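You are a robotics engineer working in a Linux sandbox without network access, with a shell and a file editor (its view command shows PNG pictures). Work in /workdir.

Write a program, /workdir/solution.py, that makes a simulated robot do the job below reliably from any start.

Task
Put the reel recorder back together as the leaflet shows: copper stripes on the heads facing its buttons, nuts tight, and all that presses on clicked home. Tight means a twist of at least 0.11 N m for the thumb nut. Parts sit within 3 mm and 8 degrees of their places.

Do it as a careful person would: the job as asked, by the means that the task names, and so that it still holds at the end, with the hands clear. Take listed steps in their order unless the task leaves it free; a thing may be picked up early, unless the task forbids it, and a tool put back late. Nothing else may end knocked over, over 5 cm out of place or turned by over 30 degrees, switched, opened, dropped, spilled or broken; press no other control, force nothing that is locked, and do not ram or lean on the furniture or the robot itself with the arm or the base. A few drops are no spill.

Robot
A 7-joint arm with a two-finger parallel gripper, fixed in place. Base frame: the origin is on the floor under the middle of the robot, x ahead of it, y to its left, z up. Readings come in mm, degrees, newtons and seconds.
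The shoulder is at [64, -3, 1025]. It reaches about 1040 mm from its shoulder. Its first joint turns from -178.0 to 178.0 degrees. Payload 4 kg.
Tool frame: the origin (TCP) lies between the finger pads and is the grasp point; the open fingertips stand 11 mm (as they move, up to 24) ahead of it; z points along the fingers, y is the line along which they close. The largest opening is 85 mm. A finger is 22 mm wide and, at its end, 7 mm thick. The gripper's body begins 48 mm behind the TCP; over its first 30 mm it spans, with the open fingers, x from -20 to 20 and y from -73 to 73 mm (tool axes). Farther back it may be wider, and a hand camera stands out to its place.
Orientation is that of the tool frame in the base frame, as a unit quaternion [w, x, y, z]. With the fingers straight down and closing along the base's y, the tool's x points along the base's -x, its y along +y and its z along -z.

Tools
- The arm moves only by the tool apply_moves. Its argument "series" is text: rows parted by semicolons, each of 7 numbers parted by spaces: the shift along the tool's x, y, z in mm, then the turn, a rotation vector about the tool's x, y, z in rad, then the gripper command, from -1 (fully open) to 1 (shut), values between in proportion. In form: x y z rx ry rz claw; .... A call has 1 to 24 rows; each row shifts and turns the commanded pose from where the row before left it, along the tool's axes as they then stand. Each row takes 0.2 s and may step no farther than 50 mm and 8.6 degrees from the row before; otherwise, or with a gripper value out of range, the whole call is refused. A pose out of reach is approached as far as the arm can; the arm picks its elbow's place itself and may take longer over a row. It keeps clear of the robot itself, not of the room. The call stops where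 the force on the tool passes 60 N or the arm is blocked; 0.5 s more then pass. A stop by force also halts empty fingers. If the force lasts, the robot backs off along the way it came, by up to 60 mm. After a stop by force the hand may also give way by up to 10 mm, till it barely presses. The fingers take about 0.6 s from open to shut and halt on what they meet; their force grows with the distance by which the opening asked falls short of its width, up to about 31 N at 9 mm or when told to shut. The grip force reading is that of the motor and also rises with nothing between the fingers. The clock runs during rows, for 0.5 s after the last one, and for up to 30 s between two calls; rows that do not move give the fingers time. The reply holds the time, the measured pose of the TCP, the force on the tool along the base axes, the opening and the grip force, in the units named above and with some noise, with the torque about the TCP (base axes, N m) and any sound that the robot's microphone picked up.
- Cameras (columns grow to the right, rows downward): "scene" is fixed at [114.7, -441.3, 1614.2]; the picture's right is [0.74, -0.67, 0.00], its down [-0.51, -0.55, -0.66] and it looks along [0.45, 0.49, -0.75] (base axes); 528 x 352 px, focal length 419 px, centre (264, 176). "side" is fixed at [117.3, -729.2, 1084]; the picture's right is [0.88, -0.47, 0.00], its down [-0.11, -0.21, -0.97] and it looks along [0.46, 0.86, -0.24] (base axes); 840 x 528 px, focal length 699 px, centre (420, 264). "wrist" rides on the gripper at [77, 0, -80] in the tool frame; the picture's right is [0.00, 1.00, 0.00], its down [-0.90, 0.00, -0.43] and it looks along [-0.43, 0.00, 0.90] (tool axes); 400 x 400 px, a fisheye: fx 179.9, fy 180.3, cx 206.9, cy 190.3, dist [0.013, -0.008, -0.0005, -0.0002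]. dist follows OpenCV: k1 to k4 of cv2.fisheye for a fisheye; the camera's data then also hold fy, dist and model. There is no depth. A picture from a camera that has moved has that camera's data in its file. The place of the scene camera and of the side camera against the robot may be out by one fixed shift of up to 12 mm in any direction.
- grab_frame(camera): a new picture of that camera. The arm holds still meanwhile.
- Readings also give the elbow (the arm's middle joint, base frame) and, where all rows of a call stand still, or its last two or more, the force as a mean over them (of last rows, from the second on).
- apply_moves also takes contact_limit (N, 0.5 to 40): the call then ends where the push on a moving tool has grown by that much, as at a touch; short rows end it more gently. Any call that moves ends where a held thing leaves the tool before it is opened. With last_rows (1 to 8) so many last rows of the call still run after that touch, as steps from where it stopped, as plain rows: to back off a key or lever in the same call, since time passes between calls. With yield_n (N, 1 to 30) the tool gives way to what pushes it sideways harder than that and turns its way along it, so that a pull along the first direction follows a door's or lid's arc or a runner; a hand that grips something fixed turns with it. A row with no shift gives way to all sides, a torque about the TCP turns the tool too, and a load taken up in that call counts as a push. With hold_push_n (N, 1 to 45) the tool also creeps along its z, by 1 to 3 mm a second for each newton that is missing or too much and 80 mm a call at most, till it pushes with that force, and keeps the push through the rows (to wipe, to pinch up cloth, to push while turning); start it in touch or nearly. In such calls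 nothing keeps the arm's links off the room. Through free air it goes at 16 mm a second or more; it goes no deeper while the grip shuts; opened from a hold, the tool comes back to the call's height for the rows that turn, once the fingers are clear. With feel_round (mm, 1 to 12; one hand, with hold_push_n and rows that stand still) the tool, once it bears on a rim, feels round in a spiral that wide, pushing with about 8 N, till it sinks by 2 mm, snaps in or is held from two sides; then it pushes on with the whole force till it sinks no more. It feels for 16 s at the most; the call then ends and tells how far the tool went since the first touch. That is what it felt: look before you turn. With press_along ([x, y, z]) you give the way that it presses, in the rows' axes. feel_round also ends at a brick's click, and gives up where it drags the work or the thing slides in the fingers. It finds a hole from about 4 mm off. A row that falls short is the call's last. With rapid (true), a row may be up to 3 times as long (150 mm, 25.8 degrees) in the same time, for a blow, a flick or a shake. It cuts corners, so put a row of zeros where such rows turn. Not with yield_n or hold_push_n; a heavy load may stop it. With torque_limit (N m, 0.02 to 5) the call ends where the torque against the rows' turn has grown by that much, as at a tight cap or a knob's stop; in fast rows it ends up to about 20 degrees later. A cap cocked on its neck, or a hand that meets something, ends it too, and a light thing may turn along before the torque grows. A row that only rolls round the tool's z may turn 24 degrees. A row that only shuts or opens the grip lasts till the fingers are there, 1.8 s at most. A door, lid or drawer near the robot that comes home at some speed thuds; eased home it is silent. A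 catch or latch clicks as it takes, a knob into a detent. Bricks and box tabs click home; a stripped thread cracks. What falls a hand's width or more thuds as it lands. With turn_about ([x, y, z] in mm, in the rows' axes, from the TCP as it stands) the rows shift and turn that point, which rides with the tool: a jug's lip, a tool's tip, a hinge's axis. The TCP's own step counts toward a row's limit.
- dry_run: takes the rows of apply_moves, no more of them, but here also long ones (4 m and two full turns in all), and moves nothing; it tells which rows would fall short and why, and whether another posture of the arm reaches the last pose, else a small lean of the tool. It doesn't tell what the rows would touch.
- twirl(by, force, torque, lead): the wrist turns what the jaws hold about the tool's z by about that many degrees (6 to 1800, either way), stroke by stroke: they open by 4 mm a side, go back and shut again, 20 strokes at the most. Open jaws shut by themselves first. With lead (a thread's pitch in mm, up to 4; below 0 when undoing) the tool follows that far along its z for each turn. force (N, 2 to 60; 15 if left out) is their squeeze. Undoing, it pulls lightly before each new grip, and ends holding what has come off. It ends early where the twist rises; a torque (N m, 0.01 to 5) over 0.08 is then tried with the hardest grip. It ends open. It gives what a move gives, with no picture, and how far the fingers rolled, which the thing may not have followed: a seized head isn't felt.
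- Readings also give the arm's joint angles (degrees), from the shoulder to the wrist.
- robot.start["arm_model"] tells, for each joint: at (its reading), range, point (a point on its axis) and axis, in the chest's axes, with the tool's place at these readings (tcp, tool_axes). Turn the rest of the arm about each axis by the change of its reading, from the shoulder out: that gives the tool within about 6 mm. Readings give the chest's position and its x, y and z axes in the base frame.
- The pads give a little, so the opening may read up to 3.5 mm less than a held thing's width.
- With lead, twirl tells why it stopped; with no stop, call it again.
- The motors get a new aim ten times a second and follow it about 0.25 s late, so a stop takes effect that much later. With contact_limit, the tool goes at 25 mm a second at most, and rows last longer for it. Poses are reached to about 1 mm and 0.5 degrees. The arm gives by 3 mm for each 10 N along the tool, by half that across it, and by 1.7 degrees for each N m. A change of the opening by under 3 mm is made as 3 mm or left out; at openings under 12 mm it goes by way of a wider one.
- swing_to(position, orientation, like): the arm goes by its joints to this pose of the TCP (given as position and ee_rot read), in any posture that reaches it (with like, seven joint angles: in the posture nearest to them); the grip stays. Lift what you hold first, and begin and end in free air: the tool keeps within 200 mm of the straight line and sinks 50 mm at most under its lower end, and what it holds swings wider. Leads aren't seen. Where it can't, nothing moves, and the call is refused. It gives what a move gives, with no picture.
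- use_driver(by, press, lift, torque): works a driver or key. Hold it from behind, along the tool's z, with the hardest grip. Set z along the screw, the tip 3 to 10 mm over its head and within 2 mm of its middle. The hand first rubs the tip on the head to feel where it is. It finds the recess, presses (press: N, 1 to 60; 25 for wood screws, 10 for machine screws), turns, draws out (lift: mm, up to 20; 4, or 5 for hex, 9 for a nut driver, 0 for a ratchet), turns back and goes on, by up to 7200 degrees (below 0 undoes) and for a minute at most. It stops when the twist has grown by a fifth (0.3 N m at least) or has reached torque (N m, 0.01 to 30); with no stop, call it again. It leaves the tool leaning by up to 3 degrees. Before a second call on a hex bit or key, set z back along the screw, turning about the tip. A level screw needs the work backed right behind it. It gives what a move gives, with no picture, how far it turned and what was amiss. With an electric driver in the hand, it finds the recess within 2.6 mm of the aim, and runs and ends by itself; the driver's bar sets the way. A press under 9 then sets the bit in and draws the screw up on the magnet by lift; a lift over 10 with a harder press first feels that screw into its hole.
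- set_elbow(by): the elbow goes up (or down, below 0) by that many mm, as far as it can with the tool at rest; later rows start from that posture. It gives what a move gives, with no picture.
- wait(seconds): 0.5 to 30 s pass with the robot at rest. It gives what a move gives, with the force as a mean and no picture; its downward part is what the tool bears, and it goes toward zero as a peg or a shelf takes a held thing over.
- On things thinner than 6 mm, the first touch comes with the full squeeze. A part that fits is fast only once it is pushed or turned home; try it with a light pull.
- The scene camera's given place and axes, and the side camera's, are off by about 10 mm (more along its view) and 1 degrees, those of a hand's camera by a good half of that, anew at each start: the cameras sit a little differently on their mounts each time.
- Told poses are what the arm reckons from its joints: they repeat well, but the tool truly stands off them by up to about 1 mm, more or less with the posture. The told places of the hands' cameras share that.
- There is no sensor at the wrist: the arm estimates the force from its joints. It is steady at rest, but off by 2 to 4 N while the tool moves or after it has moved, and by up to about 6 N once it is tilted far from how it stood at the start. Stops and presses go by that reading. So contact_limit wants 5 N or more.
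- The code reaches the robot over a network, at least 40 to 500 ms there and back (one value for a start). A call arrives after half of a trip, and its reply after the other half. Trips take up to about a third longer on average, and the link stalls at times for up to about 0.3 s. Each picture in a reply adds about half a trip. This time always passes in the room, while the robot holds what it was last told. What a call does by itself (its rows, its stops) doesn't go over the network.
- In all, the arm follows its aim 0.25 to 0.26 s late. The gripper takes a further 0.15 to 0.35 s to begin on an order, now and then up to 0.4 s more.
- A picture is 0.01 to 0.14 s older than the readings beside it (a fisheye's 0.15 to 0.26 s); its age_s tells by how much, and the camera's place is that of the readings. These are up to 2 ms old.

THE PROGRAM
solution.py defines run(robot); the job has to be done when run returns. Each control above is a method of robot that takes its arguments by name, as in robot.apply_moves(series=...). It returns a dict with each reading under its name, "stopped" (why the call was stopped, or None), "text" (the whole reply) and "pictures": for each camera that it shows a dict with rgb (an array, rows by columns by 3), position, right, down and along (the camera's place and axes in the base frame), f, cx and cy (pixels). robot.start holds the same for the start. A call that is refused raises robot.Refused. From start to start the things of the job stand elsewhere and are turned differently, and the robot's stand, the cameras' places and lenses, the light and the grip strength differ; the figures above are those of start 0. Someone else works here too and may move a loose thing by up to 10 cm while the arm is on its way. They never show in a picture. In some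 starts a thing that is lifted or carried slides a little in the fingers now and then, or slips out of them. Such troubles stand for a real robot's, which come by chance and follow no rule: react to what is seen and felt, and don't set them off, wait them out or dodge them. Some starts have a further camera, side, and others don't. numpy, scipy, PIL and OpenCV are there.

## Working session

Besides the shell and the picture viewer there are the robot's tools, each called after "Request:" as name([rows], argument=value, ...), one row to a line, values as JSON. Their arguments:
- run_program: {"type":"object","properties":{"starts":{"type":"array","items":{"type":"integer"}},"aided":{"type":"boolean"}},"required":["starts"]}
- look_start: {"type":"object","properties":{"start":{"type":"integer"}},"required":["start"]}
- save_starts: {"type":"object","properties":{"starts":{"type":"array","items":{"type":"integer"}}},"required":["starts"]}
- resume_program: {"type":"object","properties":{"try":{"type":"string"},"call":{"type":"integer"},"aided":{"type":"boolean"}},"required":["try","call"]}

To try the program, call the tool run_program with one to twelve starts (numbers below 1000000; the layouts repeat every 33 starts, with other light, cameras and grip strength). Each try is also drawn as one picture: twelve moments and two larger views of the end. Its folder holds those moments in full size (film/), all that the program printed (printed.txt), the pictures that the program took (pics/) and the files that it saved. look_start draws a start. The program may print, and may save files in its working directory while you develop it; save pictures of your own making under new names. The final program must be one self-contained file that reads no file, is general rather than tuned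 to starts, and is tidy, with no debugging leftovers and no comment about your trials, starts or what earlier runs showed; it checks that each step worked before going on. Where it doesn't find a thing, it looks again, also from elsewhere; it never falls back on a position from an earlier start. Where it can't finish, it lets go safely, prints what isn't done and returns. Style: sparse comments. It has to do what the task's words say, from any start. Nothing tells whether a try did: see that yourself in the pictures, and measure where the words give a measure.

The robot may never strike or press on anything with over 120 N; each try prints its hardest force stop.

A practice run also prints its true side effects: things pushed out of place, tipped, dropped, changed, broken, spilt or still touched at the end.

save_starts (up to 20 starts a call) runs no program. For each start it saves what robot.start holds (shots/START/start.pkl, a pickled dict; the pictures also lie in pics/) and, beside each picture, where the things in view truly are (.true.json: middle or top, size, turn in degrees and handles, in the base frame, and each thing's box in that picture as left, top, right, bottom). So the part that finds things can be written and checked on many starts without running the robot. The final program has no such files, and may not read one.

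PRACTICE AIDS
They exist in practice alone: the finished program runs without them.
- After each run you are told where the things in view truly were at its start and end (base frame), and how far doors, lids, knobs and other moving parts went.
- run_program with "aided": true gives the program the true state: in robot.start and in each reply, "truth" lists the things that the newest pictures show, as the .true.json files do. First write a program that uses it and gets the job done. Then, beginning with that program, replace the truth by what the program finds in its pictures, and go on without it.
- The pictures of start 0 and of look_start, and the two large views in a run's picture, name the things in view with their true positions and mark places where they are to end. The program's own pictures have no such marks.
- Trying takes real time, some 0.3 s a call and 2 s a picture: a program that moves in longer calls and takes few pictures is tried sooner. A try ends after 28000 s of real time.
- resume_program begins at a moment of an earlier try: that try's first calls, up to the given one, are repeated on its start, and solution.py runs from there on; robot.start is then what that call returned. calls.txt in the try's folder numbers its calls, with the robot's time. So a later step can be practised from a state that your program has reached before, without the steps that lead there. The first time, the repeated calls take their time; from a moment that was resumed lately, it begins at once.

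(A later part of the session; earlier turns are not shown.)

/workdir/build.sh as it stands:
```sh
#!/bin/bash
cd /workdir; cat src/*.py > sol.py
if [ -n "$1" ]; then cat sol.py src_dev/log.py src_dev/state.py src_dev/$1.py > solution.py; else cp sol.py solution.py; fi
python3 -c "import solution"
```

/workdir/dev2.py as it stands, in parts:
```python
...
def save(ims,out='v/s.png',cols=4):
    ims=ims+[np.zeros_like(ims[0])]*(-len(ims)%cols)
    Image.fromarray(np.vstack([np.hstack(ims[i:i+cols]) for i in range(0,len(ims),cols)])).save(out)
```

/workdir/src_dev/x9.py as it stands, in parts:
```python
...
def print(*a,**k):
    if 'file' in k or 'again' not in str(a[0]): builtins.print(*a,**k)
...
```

```bash
cd /workdir && cat src/g_grasp.py; cat src_dev/log.py src_dev/state.py src_dev/full.py
```

```text
# ---------------------------------------------------------------- planning grips

HUBS = {FULL_REEL: 58.0, EMPTY_REEL: 45.0}
STANDOFF, RUN_UP, PAD_GIVE = 42.0, 17.0, 3.8


@dataclass
class Grip:
    """held is the part in the tool's frame; goal and pitch are the tool's where the part is put."""
    held: Pose
    width: float
    opening: float
    goal: Pose
    pitch: float

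    def on(self, part):
        return part.pose @ self.held.inverse


def backed(tool, distance):
    return tool.shifted(-tool.R[:, 2] * distance)


def grip_widths(kind):
    """The headings, in the part's frame, from which the fingers can close on it, and its width there."""
    if kind in REELS:
        return [(heading + extra, HUBS[kind]) for heading in (90, -90) for extra in (0, 15, -15, 30, -30)]
    if kind.round:
        return [(heading, kind.size[0]) for heading in range(0, 360, 15)]
    return [(0, kind.size[1]), (90, kind.size[0]), (180, kind.size[1]), (270, kind.size[0])]


def awkwardness(kind, heading, pitch):
    """The cost of entering a reel's windows off their middle, toward the spokes."""
    if kind not in REELS:
        return 0
    off = abs(abs(heading) - 90)
    return off * (0.2 + 0.005 * abs(pitch)) if off + abs(pitch) <= 50 and abs(pitch) <= 40 else np.inf


def slacks(width):
    """How much wider than a part the fingers may come at it, the best first."""
    return (8,) if width == HUBS[FULL_REEL] else (85 - width,) if width > 70 else (14, 7)


def holding(heading, pitch, width, aside, beyond):
    """A part in the tool's frame, with the fingertips that far beyond its middle."""
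    return Pose(np.array([aside, 0, tip_ahead(width) - beyond]), hand(heading, pitch).T)


def contact(kind, held, width):
    """How many millimetres of the part's height lie between the pads."""
    axis = held @ (np.linspace(0.5 - kind.half[2], kind.half[2] - 0.5, 24)[:, None] * UP)
    return ((abs(axis[:, 0]) < 10.5) & (axis[:, 2] < tip_ahead(width))).mean() * (kind.size[2] - 1)


@lru_cache(None)
def relays(kind, heading, width, pitch):
    """Ways to hold a part at this pitch and set it down, standing if it can: cost, place in the hand, final pitch."""
    settles, ends, ways = 0.45 * np.degrees(np.arctan2(kind.half[1], kind.half[2])), [], []
    for put in range(-40, 55, 10):
        left = abs(wrap(pitch - put))
        if left <= settles:
            ends.append((0.025 * abs(put) + 0.06 * left, put))
        elif abs(left - 90) <= (0 if kind.round else 20):
            ends.append((0.025 * abs(put) + 9 + 0.1 * abs(left - 90), put))
    corners = np.array([[-11, 0, tip_ahead(width)], [11, 0, tip_ahead(width)]])
    asides = (0, 3, -3) if kind in REELS else (0, 3, -3, 6, -6, 8, -8)
    for (end, put), aside, beyond in product(sorted(ends)[:2], asides, np.arange(-3.5, 10, 1.5)):
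        held, upward = holding(heading, pitch, width, aside, beyond), hand(0, put)[2]
        length = contact(kind, held, width)
        drop = ((held @ kind.surface(100)[0]) @ upward).min() - (corners @ upward).min() + 1
        if length > 3.2 and drop < 5:
            ways.append((end + 0.5 * max(drop, 0) + 18 / min(length, 9) + 0.12 * abs(aside), held.p, put))
    return ways


class Planner:
    """Finds grips and places for a part that is left out of the terrain."""

    def __init__(self, arm, terrain, bad_grips):
        self.arm, self.terrain, self.bad_grips = arm, terrain, bad_grips

    def strain(self, tool):
        return 0.01 * abs(self.arm.roll(tool)) + 0.04 * max(abs(self.arm.roll(tool)) - 95, 0)

    def attains(self, tool, winding):
        return self.arm.reaches(tool, 0, winding) and self.terrain.indoors(tool)

    def room(self, tool, width, extras, margin=2, winding=160):
        """The first of these extra openings with which the hand can come to a pose and close, else None."""
        gap = self.terrain.tool_gap
        if any(np.linalg.norm(tool.p - bad.p) < 4 and (tool.R * bad.R).sum() > 2.85 for bad in self.bad_grips):
            return None
        if gap(tool, width, 1) > 0.7 and all(self.attains(backed(tool, back), winding) for back in (0, STANDOFF)):
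            for extra in extras:
                if all(gap(backed(tool, back), width + extra, margin) > 0.7 for back in (0, 8, 20)):
                    return width + extra
        return None

    def to_seat(self, part, seat):
        """A grip from above that takes a standing part straight to its seat."""
        kind, options = part.kind, []
        pitches = (0, 7, -7, 14, -14, 21, -21) if kind in REELS else (0,)
        for (heading, width), pitch, short in product(grip_widths(kind), pitches, (1.3, 3.7, 6, 9)):
            held = holding(heading, pitch, width, 0, min(kind.half[2], 9) - short - 11 * np.sin(np.radians(abs(pitch))))
            tool = part.pose @ held.inverse
            if width < 70 and contact(kind, held, width) > 4 and self.arm.reaches(tool):
                cost = 0.5 * short + 0.2 * abs(pitch) + self.strain(tool) + awkwardness(kind, heading, pitch)
                options.append((cost, held, width, tool, pitch))
        best = (np.inf, None)
        for cost, held, width, tool, pitch in sorted(options, key=lambda option: option[0]):
            if cost >= best[0]:
                break
            opening = self.room(tool, width, slacks(width))
            goals = self.seatings(kind, seat, held, width) if opening else []
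            if goals:
                cost += (opening < width + 8) + self.strain(goals[0])
                best = min(best, (cost, Grip(held, width, opening, goals[0], pitch)), key=lambda option: option[0])
        return best[1]

    def seatings(self, kind, seat, held, width):
        """The tool's poses with the part at its seat, the easiest first."""
        def tool(yaw):
            return seat @ flat(0, 0, 0, yaw) @ held.inverse

        def fits(yaw):
            return self.room(tool(yaw), width, (8 if kind is NUT else 4,), 1)

        yaws = np.arange(0, 360, 360 / (kind.symmetry or 24))
        if kind is NUT and not all(self.terrain.tool_gap(tool(yaw), width + 8, 1) > 0.7 for yaw in yaws):
            return []
        yaws = [yaw for yaw in yaws if fits(yaw) and (kind.symmetry != 4 or fits(yaw + 90) or fits(yaw - 90))]
        if kind in REELS and not yaws:
            yaws = [yaw for yaw in range(0, 360, 30) if fits(yaw)]
        return sorted(map(tool, yaws), key=(lambda goal: abs(self.arm.roll(goal) - 90)) if kind is NUT else self.strain)

    def clearings(self, near, radius):
        """Free places on the mat within easy reach, the best first."""
        terrain = self.terrain
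        away = cv2.distanceTransform((terrain.heights == 0).astype(np.uint8), cv2.DIST_L2, 3)
        deck = cv2.distanceTransform((terrain.heights < 40).astype(np.uint8), cv2.DIST_L2, 3)
        points = plan_grid(terrain.board, MAT_HALF, 8).reshape(-1, 3)
        cells, _ = terrain.cells(points)
        out = np.linalg.norm((points - self.arm.shoulder)[:, :2], axis=1)
        worth = (np.minimum(away[cells] - radius, 55) + 0.3 * np.minimum(deck[cells], 130)
                 - 0.25 * np.maximum(abs(out - 480) - 70, 0) - 0.04 * np.linalg.norm(points - near, axis=1))
        worth[(away[cells] < radius + 12) | (out > 690) | (out < 280)] = -np.inf
        places = []
        while len(places) < 5 and worth.max() > -np.inf:
            places.append(points[worth.argmax()])
            worth[np.linalg.norm(points - places[-1], axis=1) < 50] = -np.inf
        return places

    def put_down(self, kind, held, width, pitch, places):
        """A tool pose of that pitch which sets the part on one of these places."""
        for place in places:
            goals = []
            for heading in range(0, 360, 30):
                R = hand(heading, pitch)
                lowest = min(((held @ kind.cloud) @ R[2]).min(), (gripper_points(round(width))[0] @ R[2]).min() - 0.8)
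                goals.append(Pose(place - R @ held.p * [1, 1, 0] + UP * (0.4 - lowest), R))
            lying = abs((goals[0] @ held).R[2, 2]) < 0.5
            for goal in sorted(goals, key=lambda goal: self.strain(goal) + 5 * lying * abs(
                    (goal @ held).R[:, 2] @ unit((place - self.arm.shoulder) * [1, 1, 0]))):
                if self.room(goal, width, slacks(width)[:1]):
                    return goal
        return None

    def to_clearing(self, part):
        """A grip that moves a part to a free place, standing it up as far as one turn of the hand can."""
        kind, options = part.kind, []
        for (heading, width), pitch in product(grip_widths(kind), range(-180, 180, 10)):
            attitude = hand(heading, pitch)
            tool = Pose(part.pose.p, part.pose.R @ attitude)
            lean, askew = angle(tool.R[:, 2], -UP), abs(tool.R[2, 1])
            if (lean < 65 if kind in REELS else lean < 52 and askew < 0.45) and self.arm.reaches(tool, -25, 181):
                base = (0.025 * lean + 4 * askew + 2 * (width > 70) + self.strain(tool)
                        + awkwardness(kind, heading, pitch))
                options += [(base + cost, Pose(place, attitude.T), width, put)
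                            for cost, place, put in relays(kind, 0 if kind.round else heading, width, pitch)]
        return self.cheapest(part, options)

    def out_of_corner(self, part):
        """Any grip that gets a small part into the open, whichever way it then lies."""
        options, cloud = [], part.cloud
        pitches = (*range(-40, -10, 10), *range(-12, 14, 2), *range(20, 60, 10)) if part.kind.radius < 30 else ()
        for heading, pitch in product(range(0, 360, 15), pitches):
            R = hand(heading, pitch)
            width = np.ptp(cloud @ R[:, 1])
            for aside, over in product((0, 4, -4, 7, -7), (1.5, 4, 10)):
                tips = np.r_[part.pose.p[:2], cloud[:, 2].min() + over + 11 * abs(R[2, 0])] - level(heading) * aside
                tool = backed(Pose(tips, R), tip_ahead(width))
                across, _, ahead = ((cloud - tips) @ R).T
                share = ((abs(across) < 10.5) & (ahead < 0)).mean()
                if share > 0.25 and self.arm.reaches(tool, 0, 181):
                    cost = self.strain(tool) + 0.1 * width + 0.1 * abs(aside) - 6 * share
                    options.append((cost, tool.inverse @ part.pose, width, pitch))
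        return self.cheapest(part, options)

    def stroke(self, part):
        """Where the shut hand starts and ends to push a part along the deck's wall."""
        terrain, cloud = self.terrain, part.cloud
        local = (terrain.deck.inverse @ part.pose.p)[:2]
        out = terrain.deck.R[:, :2] @ (local - np.clip(local, np.negative(DECK_HALF), DECK_HALF))
        if not 0 < np.linalg.norm(out) < 45:
            return None
        ways = [level(bearing(out) + side) for side in (90, -90)]
        ways.sort(key=lambda way: way @ (self.arm.shoulder - part.pose.p))
        for way, travel, aside in product(ways, (70, 35), (0, 6, 11, 15)):
            track = [cloud + unit(out) * 3 + way * travel * share for share in (0.3, 0.6, 1, 1.4)]
            if any(abs(terrain.gap(points, 1)) > 3 for points in track):
                continue
            for roll, heading in product((0, 10, -10, 18, -18, 26, -26, 32, -32), (0, 180)):
                R = hand(bearing(out) + heading, 0, roll)
                tips = np.r_[part.pose.p[:2], cloud[:, 2].min() + 2.5 + 7.5 * abs(R[2, 1])] + unit(out) * aside
                start = backed(Pose(tips - way * (part.kind.radius + RUN_UP + 0.2 * abs(roll)), R), tip_ahead(0))
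                poses = [start.shifted(way * by + UP * lift)
                         for lift in (0, 30) for by in np.linspace(0, travel + RUN_UP, 5)]
                if all(self.attains(pose, 170) and terrain.tool_gap(pose, 0, 1) > 0.7 for pose in poses):
                    return start, poses[4]
        return None

    def cheapest(self, part, options):
        """The best of these holds that has room, both where the part lies and at a free place."""
        places, best = self.clearings(part.pose.p, part.kind.radius), (np.inf, None)
        for cost, held, width, put in sorted(options, key=lambda option: option[0]):
            if cost >= best[0] or not places:
                break
            opening = self.room(part.pose @ held.inverse, width, slacks(width), winding=181)
            cost += 1.5 * (opening == width + 7)
            goal = self.put_down(part.kind, held, width, put, places) if opening and cost < best[0] else None
            if goal:
                best = (cost, Grip(held, width, opening, goal, put))
        return best[1]

import pickle as _pk, time as _tm
class Logged:
    def __init__(s,r):
        s.r=r; s.start=r.start; s.Refused=r.Refused; s.log=[('start',{}, {k:v for k,v in r.start.items() if k!='pictures'})]; s.t0=_tm.time(); s.n=0; s.tr=0
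        s.f=open('calls_full.txt','w')
    def __getattr__(s,name):
        def call(**k):
            t=_tm.time()
            r=getattr(s.r,name)(**k); s.n+=1; s.tr+=_tm.time()-t
            s.log.append((name,k,{a:b for a,b in r.items() if a not in('pictures',)}))
            if 'position' in r:
                print(s.n,name,{a:(b if a!='series' else b.count(';')+1) for a,b in k.items()},'t',r['t'],'p',r['position'],'F',r['ft_force'],'w',r['gripper_width'],'j',[int(j) for j in r['joint angles']],r.get('heard',''),(r['stopped'] or '')[:110],
                  {a:b for a,b in r.items() if a not in ['stopped','text','t','position','ee_rot','ft_force','torque','gripper_width','grasp_force','joint angles','elbow',"joints allow a turn about the tool's z of",'chest position','chest axes','truth','pictures','mean force','stops so far','heard'] and 'stopped' not in a} or '',file=s.f,flush=True)
            else: print(s.n,name,k if name=='grab_frame' else r['text'][:200],file=s.f,flush=True)
            return r
        return call
    def save(s,**extra):
        _pk.dump(dict(log=s.log,**extra),open('log.pkl','wb')); print('real %.0f s, in calls %.0f s'%(_tm.time()-s.t0,s.tr))

BYNAME={k.name:k for k in [k for k,_ in STEPS]+[STAND]}
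def P2(p): return (p.p,p.R)
def dump(job,tag):
    b=job.bench; T=b.terrain; L=lambda ps:[(p.kind.name,P2(p.pose)) for p in ps]
    st=dict(error=job.arm.camera_error,mount=P2(job.arm.mount),board=P2(T.board),deck=P2(T.deck),leaflet=P2(T.leaflet),loose=L(b.loose),seated=L(b.seated),stands=L(b.stands),todo=len(job.todo),asked=job.arm.asked,
      carried=job.carried and (job.carried[0].kind.name,P2(job.carried[1].held),job.carried[1].width,job.carried[1].opening,P2(job.carried[1].goal),job.carried[1].pitch),geo=(job.arm.shoulder,job.arm.upper,job.arm.fore,job.arm.wrist))
    _pk.dump(st,open('state_%03d_%s.pkl'%(job.arm.robot.n,tag),'wb')); return st
def restore(robot,f):
    st=_pk.load(open(f,'rb')); job=Job.__new__(Job); a=job.arm=Arm.__new__(Arm); a.robot=robot; a.clicked=False
    a.shoulder,a.upper,a.fore,a.wrist=st['geo']; a.mount=Pose(*st['mount']); a.camera_error=st['error']; a.asked=st['asked']
    if 'position' in robot.start: a.note(robot.start)
    else: a.note(robot.wait(seconds=.5))
    b=job.bench=Bench(a); L=lambda ps:[Part(BYNAME[n],Pose(*p)) for n,p in ps]
    b.loose,b.seated,b.stands=L(st['loose']),L(st['seated']),L(st['stands']); b.terrain=Terrain(Pose(*st['board']),Pose(*st['deck']),Pose(*st['leaflet'])); b.chart(b.terrain.board,b.terrain.deck); b.surveyed=True
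    job.todo=STEPS[len(STEPS)-st['todo']:]; c=st['carried']
    job.carried=c and (Part(BYNAME[c[0]],a.pose@Pose(*c[1])),Grip(Pose(*c[1]),c[2],c[3],Pose(*c[4]),c[5] if len(c)>5 else 0))
    return job

# tracing: goes to trace.txt, not to the printed output
_T=open('trace.txt','w')
def tr(job,*a): print(job.arm.robot.n,*a,file=_T,flush=True)
def _wrap(cls,name,after,before=None):
    f=getattr(cls,name)
    def g(self,*a,**k):
        if before: before(self,*a)
        try: r=f(self,*a,**k)
        except Trouble as e:
            tr(self,'!!',name,type(e).__name__,e); raise
        if after: after(self,r,*a)
        return r
    setattr(cls,name,g)
def _d(p): return '%s p%s tilt %.0f yaw %.0f m %.2f'%(p.kind.name,p.pose.p.round(1),p.pose.tilt,p.pose.yaw,p.match)+' ?'*(not p.sure)
def _bf(j): dump(j,'fetch_'+j.wanted[0].name.replace(' ','_')); tr(j,'== fetch',j.wanted[0].name,'real %.0f'%(_tm.time()-j.arm.robot.t0))
_wrap(Job,'fetch',None,_bf)
_wrap(Job,'fit',None,lambda j:dump(j,'fit'))
_wrap(Job,'pick',lambda j,r,p,g:tr(j,'picked',_d(p),'w',j.arm.opening,'held',g.held.p.round(1),'pitch',g.pitch))
_wrap(Job,'put_down',lambda j,r,g:tr(j,'put down at',g.p.round(0)))
_wrap(Job,'hover',lambda j,r,g:tr(j,'hover shift',(r.p-g.p)[:2].round(1),'w',j.arm.opening))
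_wrap(Job,'enter',lambda j,r,k,g,reach:tr(j,'  entered',r,'h %.1f'%(j.arm.pose.p[2]-g.p[2]),(j.arm.pose.p-g.p)[:2].round(1),'click',j.arm.clicked),
   lambda j,k,g,reach:tr(j,'  touch h %.1f'%(j.arm.pose.p[2]-g.p[2]),'click',j.arm.clicked))
_wrap(Job,'tighten',lambda j,r:tr(j,'  tighten',r,j.arm.stopped))
_wrap(Job,'press_home',lambda j,r,p,h:tr(j,'  proud %.1f'%r,'click',j.arm.clicked))
_wrap(Job,'take_back',lambda j,r,*a:tr(j,'  taken back'))
_wrap(Job,'set_aside',None)
_wrap(Bench,'refit',lambda b,r,p,v:tr(b,'  refit',len(p.views),_d(p)))
_wrap(Bench,'search',lambda b,r,v,w:tr(b,'search',len(v),'views; missing',[k.name for k in b.missing(w)],'min match %.2f'%min([p.match for p in b.loose]+[9])))
_wrap(Bench,'calibrate',lambda b,r:tr(b,'calibrated',b.arm.camera_error.round(1),b.terrain.deck.p.round(1),round(b.terrain.deck.yaw,2)))
_unw=Arm.unwind
def _unw2(a,pose):
    j=[int(x) for x in a.joints]; _unw(a,pose); tr(type('J',(),{'arm':a}),'  unwind',j,[int(x) for x in a.joints])
Arm.unwind=_unw2
_look=Arm.look
def _look2(a):
    v=_look(a); v.n=a.robot.n; return v
Arm.look=_look2
_R=open('refits.pkl','wb')
def _rec(b,p,v):
    T=b.terrain
    _pk.dump(dict(kind=p.kind.name,ns=[q.n for q in p.views[-5:]]+[v.n],prior=P2(p.pose),others=[(o.kind.name,P2(o.pose)) for o in b.others(p)],board=P2(T.board),deck=P2(T.deck),leaflet=P2(T.leaflet),error=b.arm.camera_error,mount=P2(b.arm.mount)),_R); _R.flush()
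_wrap(Bench,'refit',None,_rec)
_final=run

def run(robot):
    robot=Logged(robot)
    try: _final(robot)
    finally: robot.save()
```

```bash
cd /workdir && python3 - <<'E'
L=[l.split() for l in open('runs/033_start123/calls.txt')]
s='';last=0
for n,t,_,name in L:
    d=float(t)-last; last=float(t)
    c={'apply_moves':'%.0f'%d,'dry_run':'d','grab_frame':'G','set_elbow':'e','swing_to':'S','twirl':'T','wait':'W'}[name]
    s+=(('\n[%s] '%n) if int(n)%50==1 else '')+c+' '
print(s)
E
cat q4.py; grep -l -i 'force' runs/0*/calls_full.txt | head; grep -h -o -i -E "(stopped[^{]*force[^{]{0,60})" runs/0*/calls_full.txt | sed 's/[0-9.]\+/N/g' | sort | uniq -c
```

```text
[1] 1 S 1 G 3 G 6 G d 2 G d 2 G d 2 G d 2 2 G d 2 2 G d 2 2 2 2 G d 2 e G d 2 2 G d 2 2 G d 2 G d 2 2 e 
[51] G d 2 e G d 3 e G d 2 e G d 2 G d 2 G d 3 2 G d 2 G d 3 2 e G d 2 e 2 e G d 2 e 2 G d 3 3 e 3 e G d 
[101] 2 G d 3 e 2 e G 2 2 1 2 d 2 2 2 2 e G 1 2 6 1 1 1 d 2 2 G d 2 G 2 2 1 2 d 2 2 2 e G 1 2 9 1 1 1 d 2 
[151] 2 G d 2 e G d 3 2 G d 3 3 G 2 2 2 1 d 2 2 2 2 1 1 1 d 2 G d 3 e 3 e G 2 2 2 2 d 3 3 G 1 2 9 1 1 1 d 
[201] 3 3 G d 3 G 1 2 1 1 d 2 2 G 1 2 1 1 1 1 1 2 2 d 2 2 e 2 e G d 2 2 2 2 G d 2 2 G d 2 G 2 2 1 2 d 2 2 
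[251] G 1 2 1 1 1 1 1 2 2 d 2 2 G d 3 G 2 2 2 1 d 2 2 2 1 1 1 d 3 G d 2 G 1 2 1 1 d 3 2 G 1 2 1 1 1 1 1 2 
[301] 2 d 2 2 G d 2 G 2 2 1 2 d 2 2 2 e G 1 2 5 2 T T T 1 1 1 d 3 2 1 2 2 d 3 2 2 e 2 G d 3 3 2 G d 2 G d 
[351] 2 2 2 G 2 2 1 1 d 2 2 e 2 e G 1 2 5 2 T T T 1 1 1 d 3 3 1 2 2 d 3 e 2 G d 3 2 G 2 2 1 1 d 3 3 2 G 1 
[401] 2 5 2 T T T 1 2 1 d 2 e 2 2 2 2 2 d 3 3 G d 3 2 2 G d 2 G d 2 2 G 1 2 2 1 d 2 2 2 1 1 1 d 2 G d 2 G 
[451] 1 2 2 1 d 2 2 e G 1 3 1 1 1 1 1 3 2 d 2 2 e 2 e G d 3 3 2 G d 2 G d 2 2 G 1 2 2 1 d 2 2 2 1 2 1 d 2 
[501] G d 2 G 1 2 2 2 d 2 2 G 1 3 2 1 1 1 1 3 2 d 2 2 G d 2 G 1 2 2 1 d 2 2 G 1 2 13 1 1 1 1 1 2 2 d 2 2 G 
[551] d 2 G 1 2 2 1 d 2 2 G 1 2 20 2 1 1 1 1 2 2 d 2 2 G d 2 2 2 e G 2 2 1 2 d 2 2 G 1 2 8 1 2 1 d 3 2 G 2 
[601] G 2 2 1 1 d 2 2 G 1 2 8 2 1 1 d 2 2 G d 3 G 2 2 1 2 d 2 2 G 1 2 10 2 d 2 2 G 1 2 8 1 1 1 d 2 2 2 G d 
[651] 2 e 2 e G d 2 2 2 G d 2 2 G 2 2 1 1 d 3 2 e 2 1 1 1 d 3 G d 2 G 2 2 1 1 d 3 3 G 1 2 8 2 d 2 2 e G 1 
[701] 2 8 2 1 1 d 2 2 2 G d 2 2 e 2 2 G d 2 2 G d 2 G 2 2 1 1 d 2 G 1 2 9 1 1 1 1 1 2 3 2 d 2 G d 2 G 2 2 
[751] 1 1 d 2 2 G 1 2 9 1 1 1 2 
from dev2 import *
import re,collections
for d in sorted(glob.glob('runs/0[12]*_start*')):
    if not os.path.exists(d+'/log.pkl'): continue
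    try: log=pickle.load(open(d+'/log.pkl','rb'))['log']
    except Exception as e: continue
    out=[]
    for n,(name,k,r) in enumerate(log):
        tx=r.get('text','') if isinstance(r,dict) else ''
        m=re.findall(r'(the \w+ (?:leant|struck|rammed)[^\n]*|blocked[^\n;]*)',tx or '')
        if m and 'position' in r:
            w,x,y,z=r['ee_rot']; R=Rotation.from_quat([x,y,z,w]).as_matrix()
            out.append((n,m,np.round(r['position']),np.round(np.array(r['position'])-R[:,2]*300),r.get('elbow')))
    hp=[re.findall(r'hardest press[^\n]*',r.get('text','') or '') for _,_,r in log[-3:]]
    if out or any(hp):
        print(d,hp[-1])
        for o in out[:14]: print('   ',*o)
runs/013_start14/calls_full.txt
runs/014_start14/calls_full.txt
runs/015_start14/calls_full.txt
runs/016_start14/calls_full.txt
runs/016_start2/calls_full.txt
runs/016_start24/calls_full.txt
runs/016_start5/calls_full.txt
runs/017_start14/calls_full.txt
runs/019_start0/calls_full.txt
runs/019_start1/calls_full.txt
   1612 stopped in row N: the force on the tool changed by as much as was asked; the commanded 
      2 stopped in row N: the force on the tool passed its limit at N N (the readings are from
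```

```bash
cd /workdir && python3 -c "
from PIL import Image, ImageDraw
import glob
for s,a,b in ((121,22,62),):
    ps=sorted(glob.glob('runs/033_start%d/pics/*_wrist.png'%s),key=lambda p:int(p.split('/')[-1].split('_')[0]))[a:b]
    M=Image.new('RGB',(8*200,5*200))
    for i,p in enumerate(ps):
        im=Image.open(p).convert('RGB').crop((105,90,305,290)); ImageDraw.Draw(im).text((3,3),p.split('/')[-1][:3],fill='yellow'); M.paste(im,(i%8*200,i//8*200))
    M.save('v/s%d.png'%s)
"
```

```text
(no output)
```

View /workdir/v/s121.png

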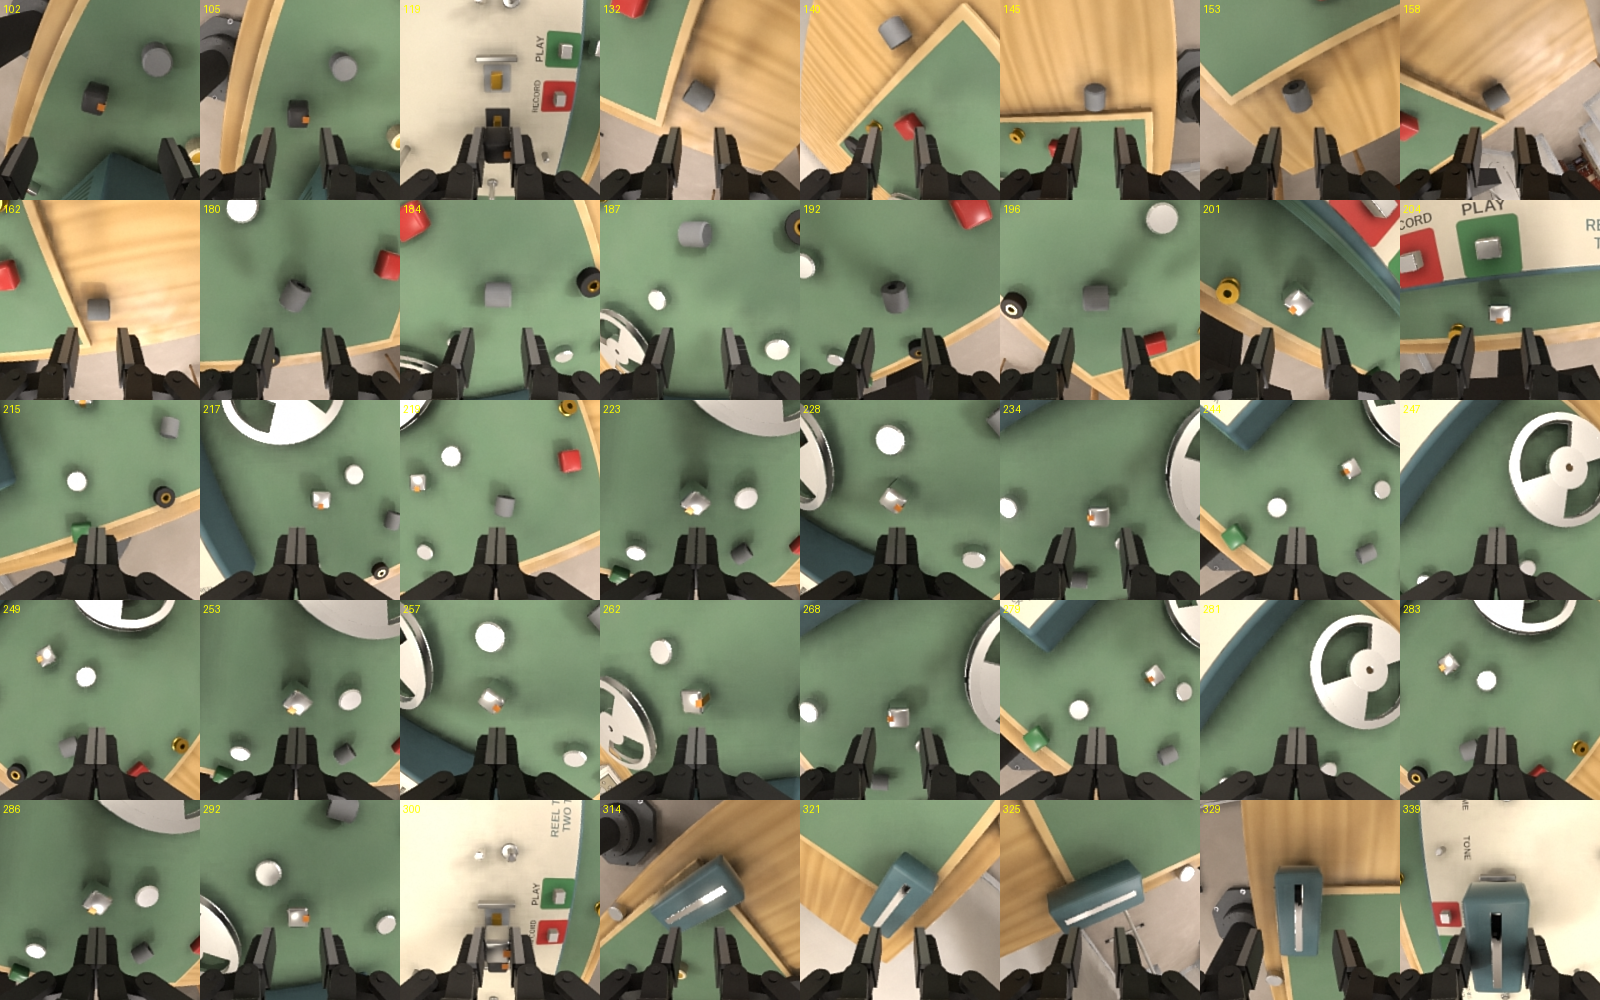

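```bash
cd /workdir && grep -B2 -A1 "passed its limit" runs/0*/calls_full.txt | cut -c1-330; echo; grep -h "'hold_push_n': 45" runs/0*/calls_full.txt | cut -c1-260 | head -30; cmp solution.py sol_v3.py && cat > solution.py <<'E'
def run(robot):
    print(robot.start['text'])
E
```

```text
runs/023_start13/calls_full.txt-132 apply_moves {'series': 2} t 201.5 p [370.7, -2.8, 870.1] F [2.8, -0.2, -1.1] w 17.9 j [-21, 18, -24, 125, 12, 38, 78]   
runs/023_start13/calls_full.txt-133 apply_moves {'series': 6, 'contact_limit': 7} t 203.1 p [370.9, -3.8, 858.4] F [0.7, -1.3, 0.0] w 17.9 j [-20, 20, -24, 126, 13, 36, 76]  stopped in row 5: the force on the tool changed by as much as was asked; the commanded pose now lies on the ro 
runs/023_start13/calls_full.txt:134 apply_moves {'series': 3, 'hold_push_n': 30, 'press_along': [-0.002826848064408186, -1.9977724836806477e-06, 0.999996004455033], 'feel_round': 3} t 207.2 p [370.2, -2.9, 848.1] F [1.4, -2.2, 0.3] w 17.9 j [-18, 21, -22, 127, 14, 34, 75] snap stopped in row 3: the force on the tool passed its l
runs/023_start13/calls_full.txt-135 apply_moves {'series': 1} t 208.4 p [370.2, -2.8, 848.0] F [1.1, -1.7, 0.0] w 23.6 j [-18, 21, -22, 127, 14, 34, 75]   
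--
runs/030_start13/calls_full.txt-933 apply_moves {'series': 7, 'contact_limit': 10} t 1533.7 p [485.6, -308.8, 786.0] F [1.4, 1.3, 1.1] w 33.8 j [-28, 39, 13, 111, -50, 14, 53]   
runs/030_start13/calls_full.txt-934 apply_moves {'series': 1} t 1534.9 p [487.0, -308.5, 788.0] F [5.2, -1.5, 1.7] w 8.7 j [-28, 39, 13, 111, -50, 14, 54]   
runs/030_start13/calls_full.txt:935 apply_moves {'series': 4, 'contact_limit': 15} t 1535.5 p [487.2, -308.8, 788.5] F [3.5, -0.8, 1.6] w 0.0 j [-28, 39, 13, 111, -49, 14, 53]  stopped in row 1: the force on the tool passed its limit at 60 N (the readings are from after the stop); the c 
runs/030_start13/calls_full.txt-936 apply_moves {'series': 1} t 1536.7 p [486.2, -308.5, 786.7] F [2.9, 0.1, 0.0] w 35.0 j [-28, 39, 13, 111, -49, 14, 53]   

494 apply_moves {'series': 12, 'hold_push_n': 45, 'press_along': [0.0043772423373274845, -0.0009094270609516005, 0.9999900062960335]} t 1453.0 p [478.4, 297.1, 865.6] F [-13.9, -8.8, 45.5] w 0.0 j [26, 39, -14, 87, 11, 55, -15] snap  
428 apply_moves {'series': 12, 'hold_push_n': 45, 'press_along': [0.0038537301529399186, -0.0010673713182935253, 0.9999920047092263]} t 1348.1 p [483.2, -251.5, 890.5] F [-11.0, 7.6, 44.5] w 0.0 j [-35, 33, -7, 90, 4, 55, -4] snap  
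500 apply_moves {'series': 12, 'hold_push_n': 45, 'press_along': [-0.0, -0.0, 0.9999999999999998]} t 1453.3 p [465.9, -69.0, 889.9] F [-12.4, 0.9, 43.9] w 0.0 j [0, 24, 13, 107, -7, 48, 2] snap  
416 apply_moves {'series': 12, 'hold_push_n': 45, 'press_along': [0.004005943916785166, 0.0019879721683896427, 0.9999900001399981]} t 1276.2 p [615.5, 30.2, 889.6] F [-12.7, -1.4, 45.2] w 0.0 j [6, 41, 5, 76, -4, 62, 0] snap  
553 apply_moves {'series': 12, 'hold_push_n': 45, 'press_along': [0.0014669584594937594, 0.004223001668815142, 0.9999900070949628]} t 1525.7 p [330.0, 82.8, 865.9] F [-9.1, -1.2, 46.8] w 0.0 j [9, 14, -8, 130, 3, 34, -6] snap  
868 apply_moves {'series': 12, 'hold_push_n': 45, 'press_along': [0.0038630690003709106, 0.0010357503841574181, 0.9999920019275353]} t 1820.4 p [378.2, 222.4, 865.5] F [-9.1, -6.7, 43.7] w 0.0 j [31, 25, -4, 112, 2, 42, -7] snap  
733 apply_moves {'series': 12, 'hold_push_n': 45, 'press_along': [0.0022346905193704855, -0.0017345359716152294, 0.9999959987636179]} t 1727.1 p [718.0, 189.6, 890.4] F [-15.5, -2.3, 44.9] w 0.0 j [12, 62, -14, 33, 12, 84, -5] snap  
757 apply_moves {'series': 12, 'hold_push_n': 45, 'press_along': [0.0020079638566505805, 0.0019919641446453965, 0.9999960000719987]} t 1773.3 p [718.1, 49.5, 890.1] F [-16.1, 0.1, 44.2] w 0.0 j [1, 56, -8, 44, 6, 78, -7] snap  
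827 apply_moves {'series': 12, 'hold_push_n': 45, 'press_along': [-0.0, -0.0, 1.0]} t 1896.6 p [578.5, 237.4, 865.8] F [-16.2, -4.3, 44.7] w 0.0 j [22, 44, -4, 74, 3, 60, 2] snap  
656 apply_moves {'series': 12, 'hold_push_n': 45, 'press_along': [7.197639174350815e-05, 0.003998688430194897, 0.9999920026231399]} t 1655.4 p [434.7, 21.2, 890.1] F [-13.1, -2.7, 44.6] w 0.0 j [4, 20, 1, 113, 0, 45, -4] snap  
775 apply_moves {'series': 12, 'hold_push_n': 45, 'press_along': [0.001943609334523761, -0.004027190534702525, 0.9999900020095961]} t 1887.4 p [574.1, -32.2, 865.7] F [-14.3, -2.3, 45.2] w 0.0 j [-4, 38, 0, 87, 0, 54, 1] snap  
807 apply_moves {'series': 12, 'hold_push_n': 45, 'press_along': [0.0019674923869641633, -0.002031475879223161, 0.9999960010317339]} t 1946.1 p [575.4, 13.2, 865.6] F [-14.9, -2.7, 44.4] w 0.0 j [1, 38, 0, 87, 0, 54, -3] snap  
744 apply_moves {'series': 12, 'hold_push_n': 45, 'press_along': [0.0009002475680812223, 0.004381204831328616, 0.9999899972492434]} t 1708.9 p [424.7, 172.8, 865.6] F [-13.2, -5.5, 45.8] w 0.0 j [22, 26, -3, 109, 1, 43, 3] snap  
219 apply_moves {'series': 12, 'hold_push_n': 45, 'press_along': [8.00233668231138e-06, -0.002828826017197022, 0.9999959988316591]} t 438.4 p [470.6, 64.9, 874.6] F [-11.1, -3.9, 45.0] w 0.0 j [10, 26, 2, 107, -1, 46, 82] snap  
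635 apply_moves {'series': 12, 'hold_push_n': 45, 'press_along': [-0.0, -0.0, 1.0]} t 1490.9 p [424.4, 223.5, 865.2] F [-12.5, -7.6, 45.1] w 0.0 j [39, 28, 11, 105, -8, 45, 6] snap  
137 apply_moves {'series': 12, 'hold_push_n': 45, 'press_along': [-0.0013884199780649625, 0.00707195211848916, 0.999974029554367]} t 251.9 p [469.5, 147.6, 867.3] F [-10.8, -3.5, 44.7] w 0.0 j [8, 30, -15, 103, 10, 47, 60] snap  
611 apply_moves {'series': 12, 'hold_push_n': 45, 'press_along': [-0.002444467318990993, 0.0014211089646791464, 0.9999960025064285]} t 1545.3 p [424.9, 267.5, 865.6] F [-10.0, -9.6, 46.4] w 0.0 j [26, 32, -14, 100, 10, 48, -16] snap  
95 apply_moves {'series': 12, 'hold_push_n': 45, 'press_along': [0.004207081219873507, -0.0015183902262881559, 0.9999899974293394]} t 163.3 p [422.6, -23.0, 867.8] F [-9.8, -0.7, 45.1] w 0.0 j [-4, 22, 0, 117, 0, 40, 16] snap  
127 apply_moves {'series': 12, 'hold_push_n': 45, 'press_along': [-0.004435184462444035, 0.003514523427821176, 0.9999839885037458]} t 234.5 p [457.0, -15.1, 868.0] F [-11.4, -2.3, 44.8] w 0.0 j [-5, 25, -4, 111, 2, 43, 13] snap  
567 apply_moves {'series': 12, 'hold_push_n': 45, 'press_along': [0.0015140333087327925, 0.0042080925780367175, 0.9999899997799954]} t 1456.7 p [490.6, -56.1, 862.8] F [-12.7, 1.7, 45.0] w 0.0 j [-8, 29, 0, 104, 0, 45, 20] snap  
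591 apply_moves {'series': 12, 'hold_push_n': 45, 'press_along': [0.0025538522102911453, 0.0036689144429534765, 0.9999900084029334]} t 1510.7 p [350.2, -85.5, 865.5] F [-7.5, 3.3, 46.3] w 0.0 j [-10, 16, 7, 128, -4, 36, 5] snap  
600 apply_moves {'series': 12, 'hold_push_n': 45, 'press_along': [0.003964896066511032, -0.0005321202591785744, 0.9999919981915915]} t 1478.2 p [464.4, -70.9, 890.2] F [-12.7, 2.6, 44.9] w 0.0 j [-5, 24, 6, 107, -3, 48, -1] snap  
726 apply_moves {'series': 12, 'hold_push_n': 45, 'press_along': [-0.0, -0.0, 0.9999999999999999]} t 1696.1 p [325.5, 71.9, 865.5] F [-9.7, -1.7, 46.2] w 0.0 j [21, 13, 8, 132, -3, 34, 4] snap  
202 apply_moves {'series': 12, 'hold_push_n': 45, 'press_along': [-0.0007443208022657765, 0.001856800280921077, 0.9999979991376282]} t 363.7 p [376.1, -222.5, 874.4] F [-8.7, 5.1, 44.6] w 0.0 j [-35, 23, 0, 112, 0, 43, 78]   
571 apply_moves {'series': 12, 'hold_push_n': 45, 'press_along': [0.00347877954485634, 0.004463566389545247, 0.9999839872057774]} t 1496.9 p [566.9, 134.7, 890.5] F [-14.3, -3.0, 45.9] w 0.0 j [14, 37, -1, 83, 1, 58, -1] snap  
597 apply_moves {'series': 12, 'hold_push_n': 45, 'press_along': [0.0019818355076528654, -0.0020178325199008487, 0.9999960003319727]} t 1547.1 p [564.9, -5.3, 890.2] F [-15.5, 0.6, 45.4] w 0.0 j [0, 34, 1, 88, -1, 56, 0] snap  
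812 apply_moves {'series': 12, 'hold_push_n': 45, 'press_along': [0.001985600393917498, 0.00024619843593936717, 0.9999979983866999]} t 1960.0 p [426.9, 138.6, 865.7] F [-10.2, -3.0, 46.7] w 0.0 j [37, 26, 23, 112, -14, 43, 8] snap  
818 apply_moves {'series': 12, 'hold_push_n': 45, 'press_along': [0.0015369390697716305, -0.0036942571911437886, 0.9999919951090117]} t 1979.6 p [378.4, 268.4, 865.1] F [-6.6, -7.2, 44.8] w 0.0 j [35, 28, -6, 107, 4, 44, 0] snap  
678 apply_moves {'series': 12, 'hold_push_n': 45, 'press_along': [-0.003999984000064002, -0.0, 0.9999920000320003]} t 1530.0 p [717.9, 48.7, 890.3] F [-15.0, -0.8, 45.1] w 0.0 j [4, 55, 0, 45, 0, 77, -3] snap  
793 apply_moves {'series': 12, 'hold_push_n': 45, 'press_along': [0.003447485407747232, 0.004488537911828858, 0.9999839838076294]} t 1730.7 p [578.9, 191.6, 865.6] F [-15.7, -5.5, 44.5] w 0.0 j [19, 42, 0, 78, 0, 59, -5] snap  
```

Request:
resume_program(try="033_start123", call=741)

```text
start 123: the program ran to its end; ended at 1672 s after 0 calls; force stops 1, the hardest at 60 N; side effects: reel knob0 is still touched; picture: runs/034_start123/film.png
truly, at the start (base frame, mm): reel recorder deck middle [400.0, -269.0, 804.0], turned -136.0 degrees; reel table middle [790.0, 8.0, 751.0], turned 43.0 degrees; full tape reel middle [628.0, -137.0, 767.0], turned -136.0 degrees; guide roller middle [475.0, 59.0, 755.0], turned 93.0 degrees; reel table middle [148.0, -685.0, 751.0], turned -15.0 degrees; empty tape reel middle [263.0, -494.0, 767.0], turned -136.0 degrees; guide roller middle [25.0, -532.0, 755.0], turned 155.0 degrees; pinch roller middle [228.0, -172.0, 755.0], turned -120.0 degrees; reel keeper middle [477.0, -74.0, 759.0], turned -100.0 degrees; control knob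 middle [369.0, -24.0, 757.0], turned -6.0 degrees; reel keeper middle [198.0, -344.0, 759.0], turned -48.0 degrees; control knob middle [506.0, 92.0, 757.0], turned 110.0 degrees; thumb nut middle [630.0, 187.0, 746.0], turned 34.0 degrees; thumb nut middle [179.0, -263.0, 755.0], turned -88.0 degrees; thumb nut middle [-3.0, -511.0, 755.0], turned 42.0 degrees; erase head middle [470.0, -20.0, 759.0], turned 45.0 degrees
truly, at the end (base frame, mm): reel recorder deck middle [400.0, -269.0, 804.0], turned -136.0 degrees; reel table middle [482.0, -252.0, 829.0], turned -39.0 degrees; full tape reel middle [482.0, -252.0, 840.0], turned -134.0 degrees; guide roller middle [453.0, -158.0, 834.0], turned 62.0 degrees; reel table middle [382.0, -351.0, 829.0], turned 37.0 degrees; empty tape reel middle [382.0, -350.0, 840.0], turned -158.0 degrees; guide roller middle [288.0, -319.0, 834.0], turned -171.0 degrees; pinch roller middle [316.0, -268.0, 834.0], turned -114.0 degrees; reel keeper middle [482.0, -252.0, 857.0], turned -159.0 degrees; control knob middle [418.0, -119.0, 833.0], turned -10.0 degrees; reel keeper middle [382.0, -350.0, 857.0], turned 20.0 degrees; control knob middle [506.0, 92.0, 757.0], turned 110.0 degrees; thumb nut middle [316.0, -268.0, 847.0], turned 39.0 degrees; thumb nut middle [452.0, -158.0, 847.0], turned 47.0 degrees; thumb nut middle [288.0, -319.0, 847.0], turned 176.0 degrees; erase head middle [389.0, -210.0, 834.0], turned -137.0 degrees
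t: 1672.3
position: [417.8, -119.8, 865.2]
ee_rot: [0.002, 0.99, -0.144, 0.001]
ft_force: [-13.1, 4.1, 44.5]
mean force: [-11.52, 3.57, 38.39]
torque: [0.02, 0.34, 0.01]
gripper_width: 0.0
grasp_force: 26.3
joint angles: [-19.5, 23.8, -1.3, 114.7, 1.1, 41.5, 1.1]
elbow: [218.2, -62.2, 1409.9]
joints allow a turn about the tool's z of: [240.0, -240.0]
chest position: [-1.1, 0.2, 1025.0]
chest axes: [[1.0, 0.0, 0.0009], [0.0, 1.0, -0.0002], [-0.0009, 0.0002, 1.0]]
heard: snap
stops so far: 1, the hardest at 60 N
```

```bash
cd /workdir && cp sol_v3.py solution.py && md5sum solution.py
```

```text
76912c26ed13e2a518e556f08c13b8c5  solution.py
```

```bash
cd /workdir && cmp solution.py sol_v3.py && cat > solution.py <<'E'
def run(robot):
    print(robot.start['text'])
E
```

```text
(no output)
```

Request:
resume_program(try="033_start123", call=122)

```text
start 123: the program ran to its end; ended at 192 s after 0 calls; force stops 0; side effects: reel erase head is still touched; picture: runs/035_start123/film.png
truly, at the start (base frame, mm): reel recorder deck middle [400.0, -269.0, 804.0], turned -136.0 degrees; reel table middle [790.0, 8.0, 751.0], turned 43.0 degrees; full tape reel middle [628.0, -137.0, 767.0], turned -136.0 degrees; guide roller middle [475.0, 59.0, 755.0], turned 93.0 degrees; reel table middle [148.0, -685.0, 751.0], turned -15.0 degrees; empty tape reel middle [263.0, -494.0, 767.0], turned -136.0 degrees; guide roller middle [25.0, -532.0, 755.0], turned 155.0 degrees; pinch roller middle [228.0, -172.0, 755.0], turned -120.0 degrees; reel keeper middle [477.0, -74.0, 759.0], turned -100.0 degrees; control knob middle [369.0, -24.0, 757.0], turned -6.0 degrees; reel keeper middle [198.0, -344.0, 759.0], turned -48.0 degrees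; control knob middle [506.0, 92.0, 757.0], turned 110.0 degrees; thumb nut middle [630.0, 187.0, 746.0], turned 34.0 degrees; thumb nut middle [179.0, -263.0, 755.0], turned -88.0 degrees; thumb nut middle [-3.0, -511.0, 755.0], turned 42.0 degrees; erase head middle [470.0, -20.0, 759.0], turned 45.0 degrees
truly, at the end (base frame, mm): reel recorder deck middle [400.0, -269.0, 804.0], turned -136.0 degrees; reel table middle [790.0, 8.0, 751.0], turned 43.0 degrees; full tape reel middle [628.0, -137.0, 767.0], turned -136.0 degrees; guide roller middle [475.0, 59.0, 755.0], turned 93.0 degrees; reel table middle [148.0, -685.0, 751.0], turned -15.0 degrees; empty tape reel middle [263.0, -494.0, 767.0], turned -136.0 degrees; guide roller middle [25.0, -532.0, 755.0], turned 155.0 degrees; pinch roller middle [228.0, -172.0, 755.0], turned -120.0 degrees; reel keeper middle [477.0, -74.0, 759.0], turned -100.0 degrees; control knob middle [369.0, -24.0, 757.0], turned -6.0 degrees; reel keeper middle [198.0, -344.0, 759.0], turned -48.0 degrees; control knob middle [506.0, 92.0, 757.0], turned 110.0 degrees; thumb nut middle [630.0, 187.0, 746.0], turned 34.0 degrees; thumb nut middle [179.0, -263.0, 755.0], turned -88.0 degrees; thumb nut middle [-3.0, -511.0, 755.0], turned 42.0 degrees; erase head middle [389.0, -210.0, 834.0], turned -137.0 degrees
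t: 191.5
position: [388.0, -211.5, 850.3]
ee_rot: [0.003, -0.366, 0.931, -0.003]
ft_force: [-1.4, -0.5, -3.6]
mean force: [-1.95, 0.03, 8.33]
torque: [0.04, -0.32, -0.18]
gripper_width: 18.1
grasp_force: 36.2
joint angles: [-13.7, 27.7, 26.5, 114.7, -18.5, 41.2, -85.5]
elbow: [251.2, -53.2, 1395.9]
joints allow a turn about the tool's z of: [140.0, -340.0]
the tool went since the first touch: [-1.1, -0.1, -8.0]
chest position: [0.1, 0.1, 1024.9]
chest axes: [[1.0, 0.0, 0.0], [0.0, 1.0, 0.0], [0.0, 0.0, 1.0]]
heard: snap
stopped in row 3: it sank and bears again, or is held from two sides; the commanded pose is now the measured one
```

```bash
cd /workdir && cp sol_v3.py solution.py && md5sum solution.py
```

```text
76912c26ed13e2a518e556f08c13b8c5  solution.py
```

```bash
cd /workdir && ./build.sh full && cmp sol.py sol_v3.py
```

```text
(no output)
```

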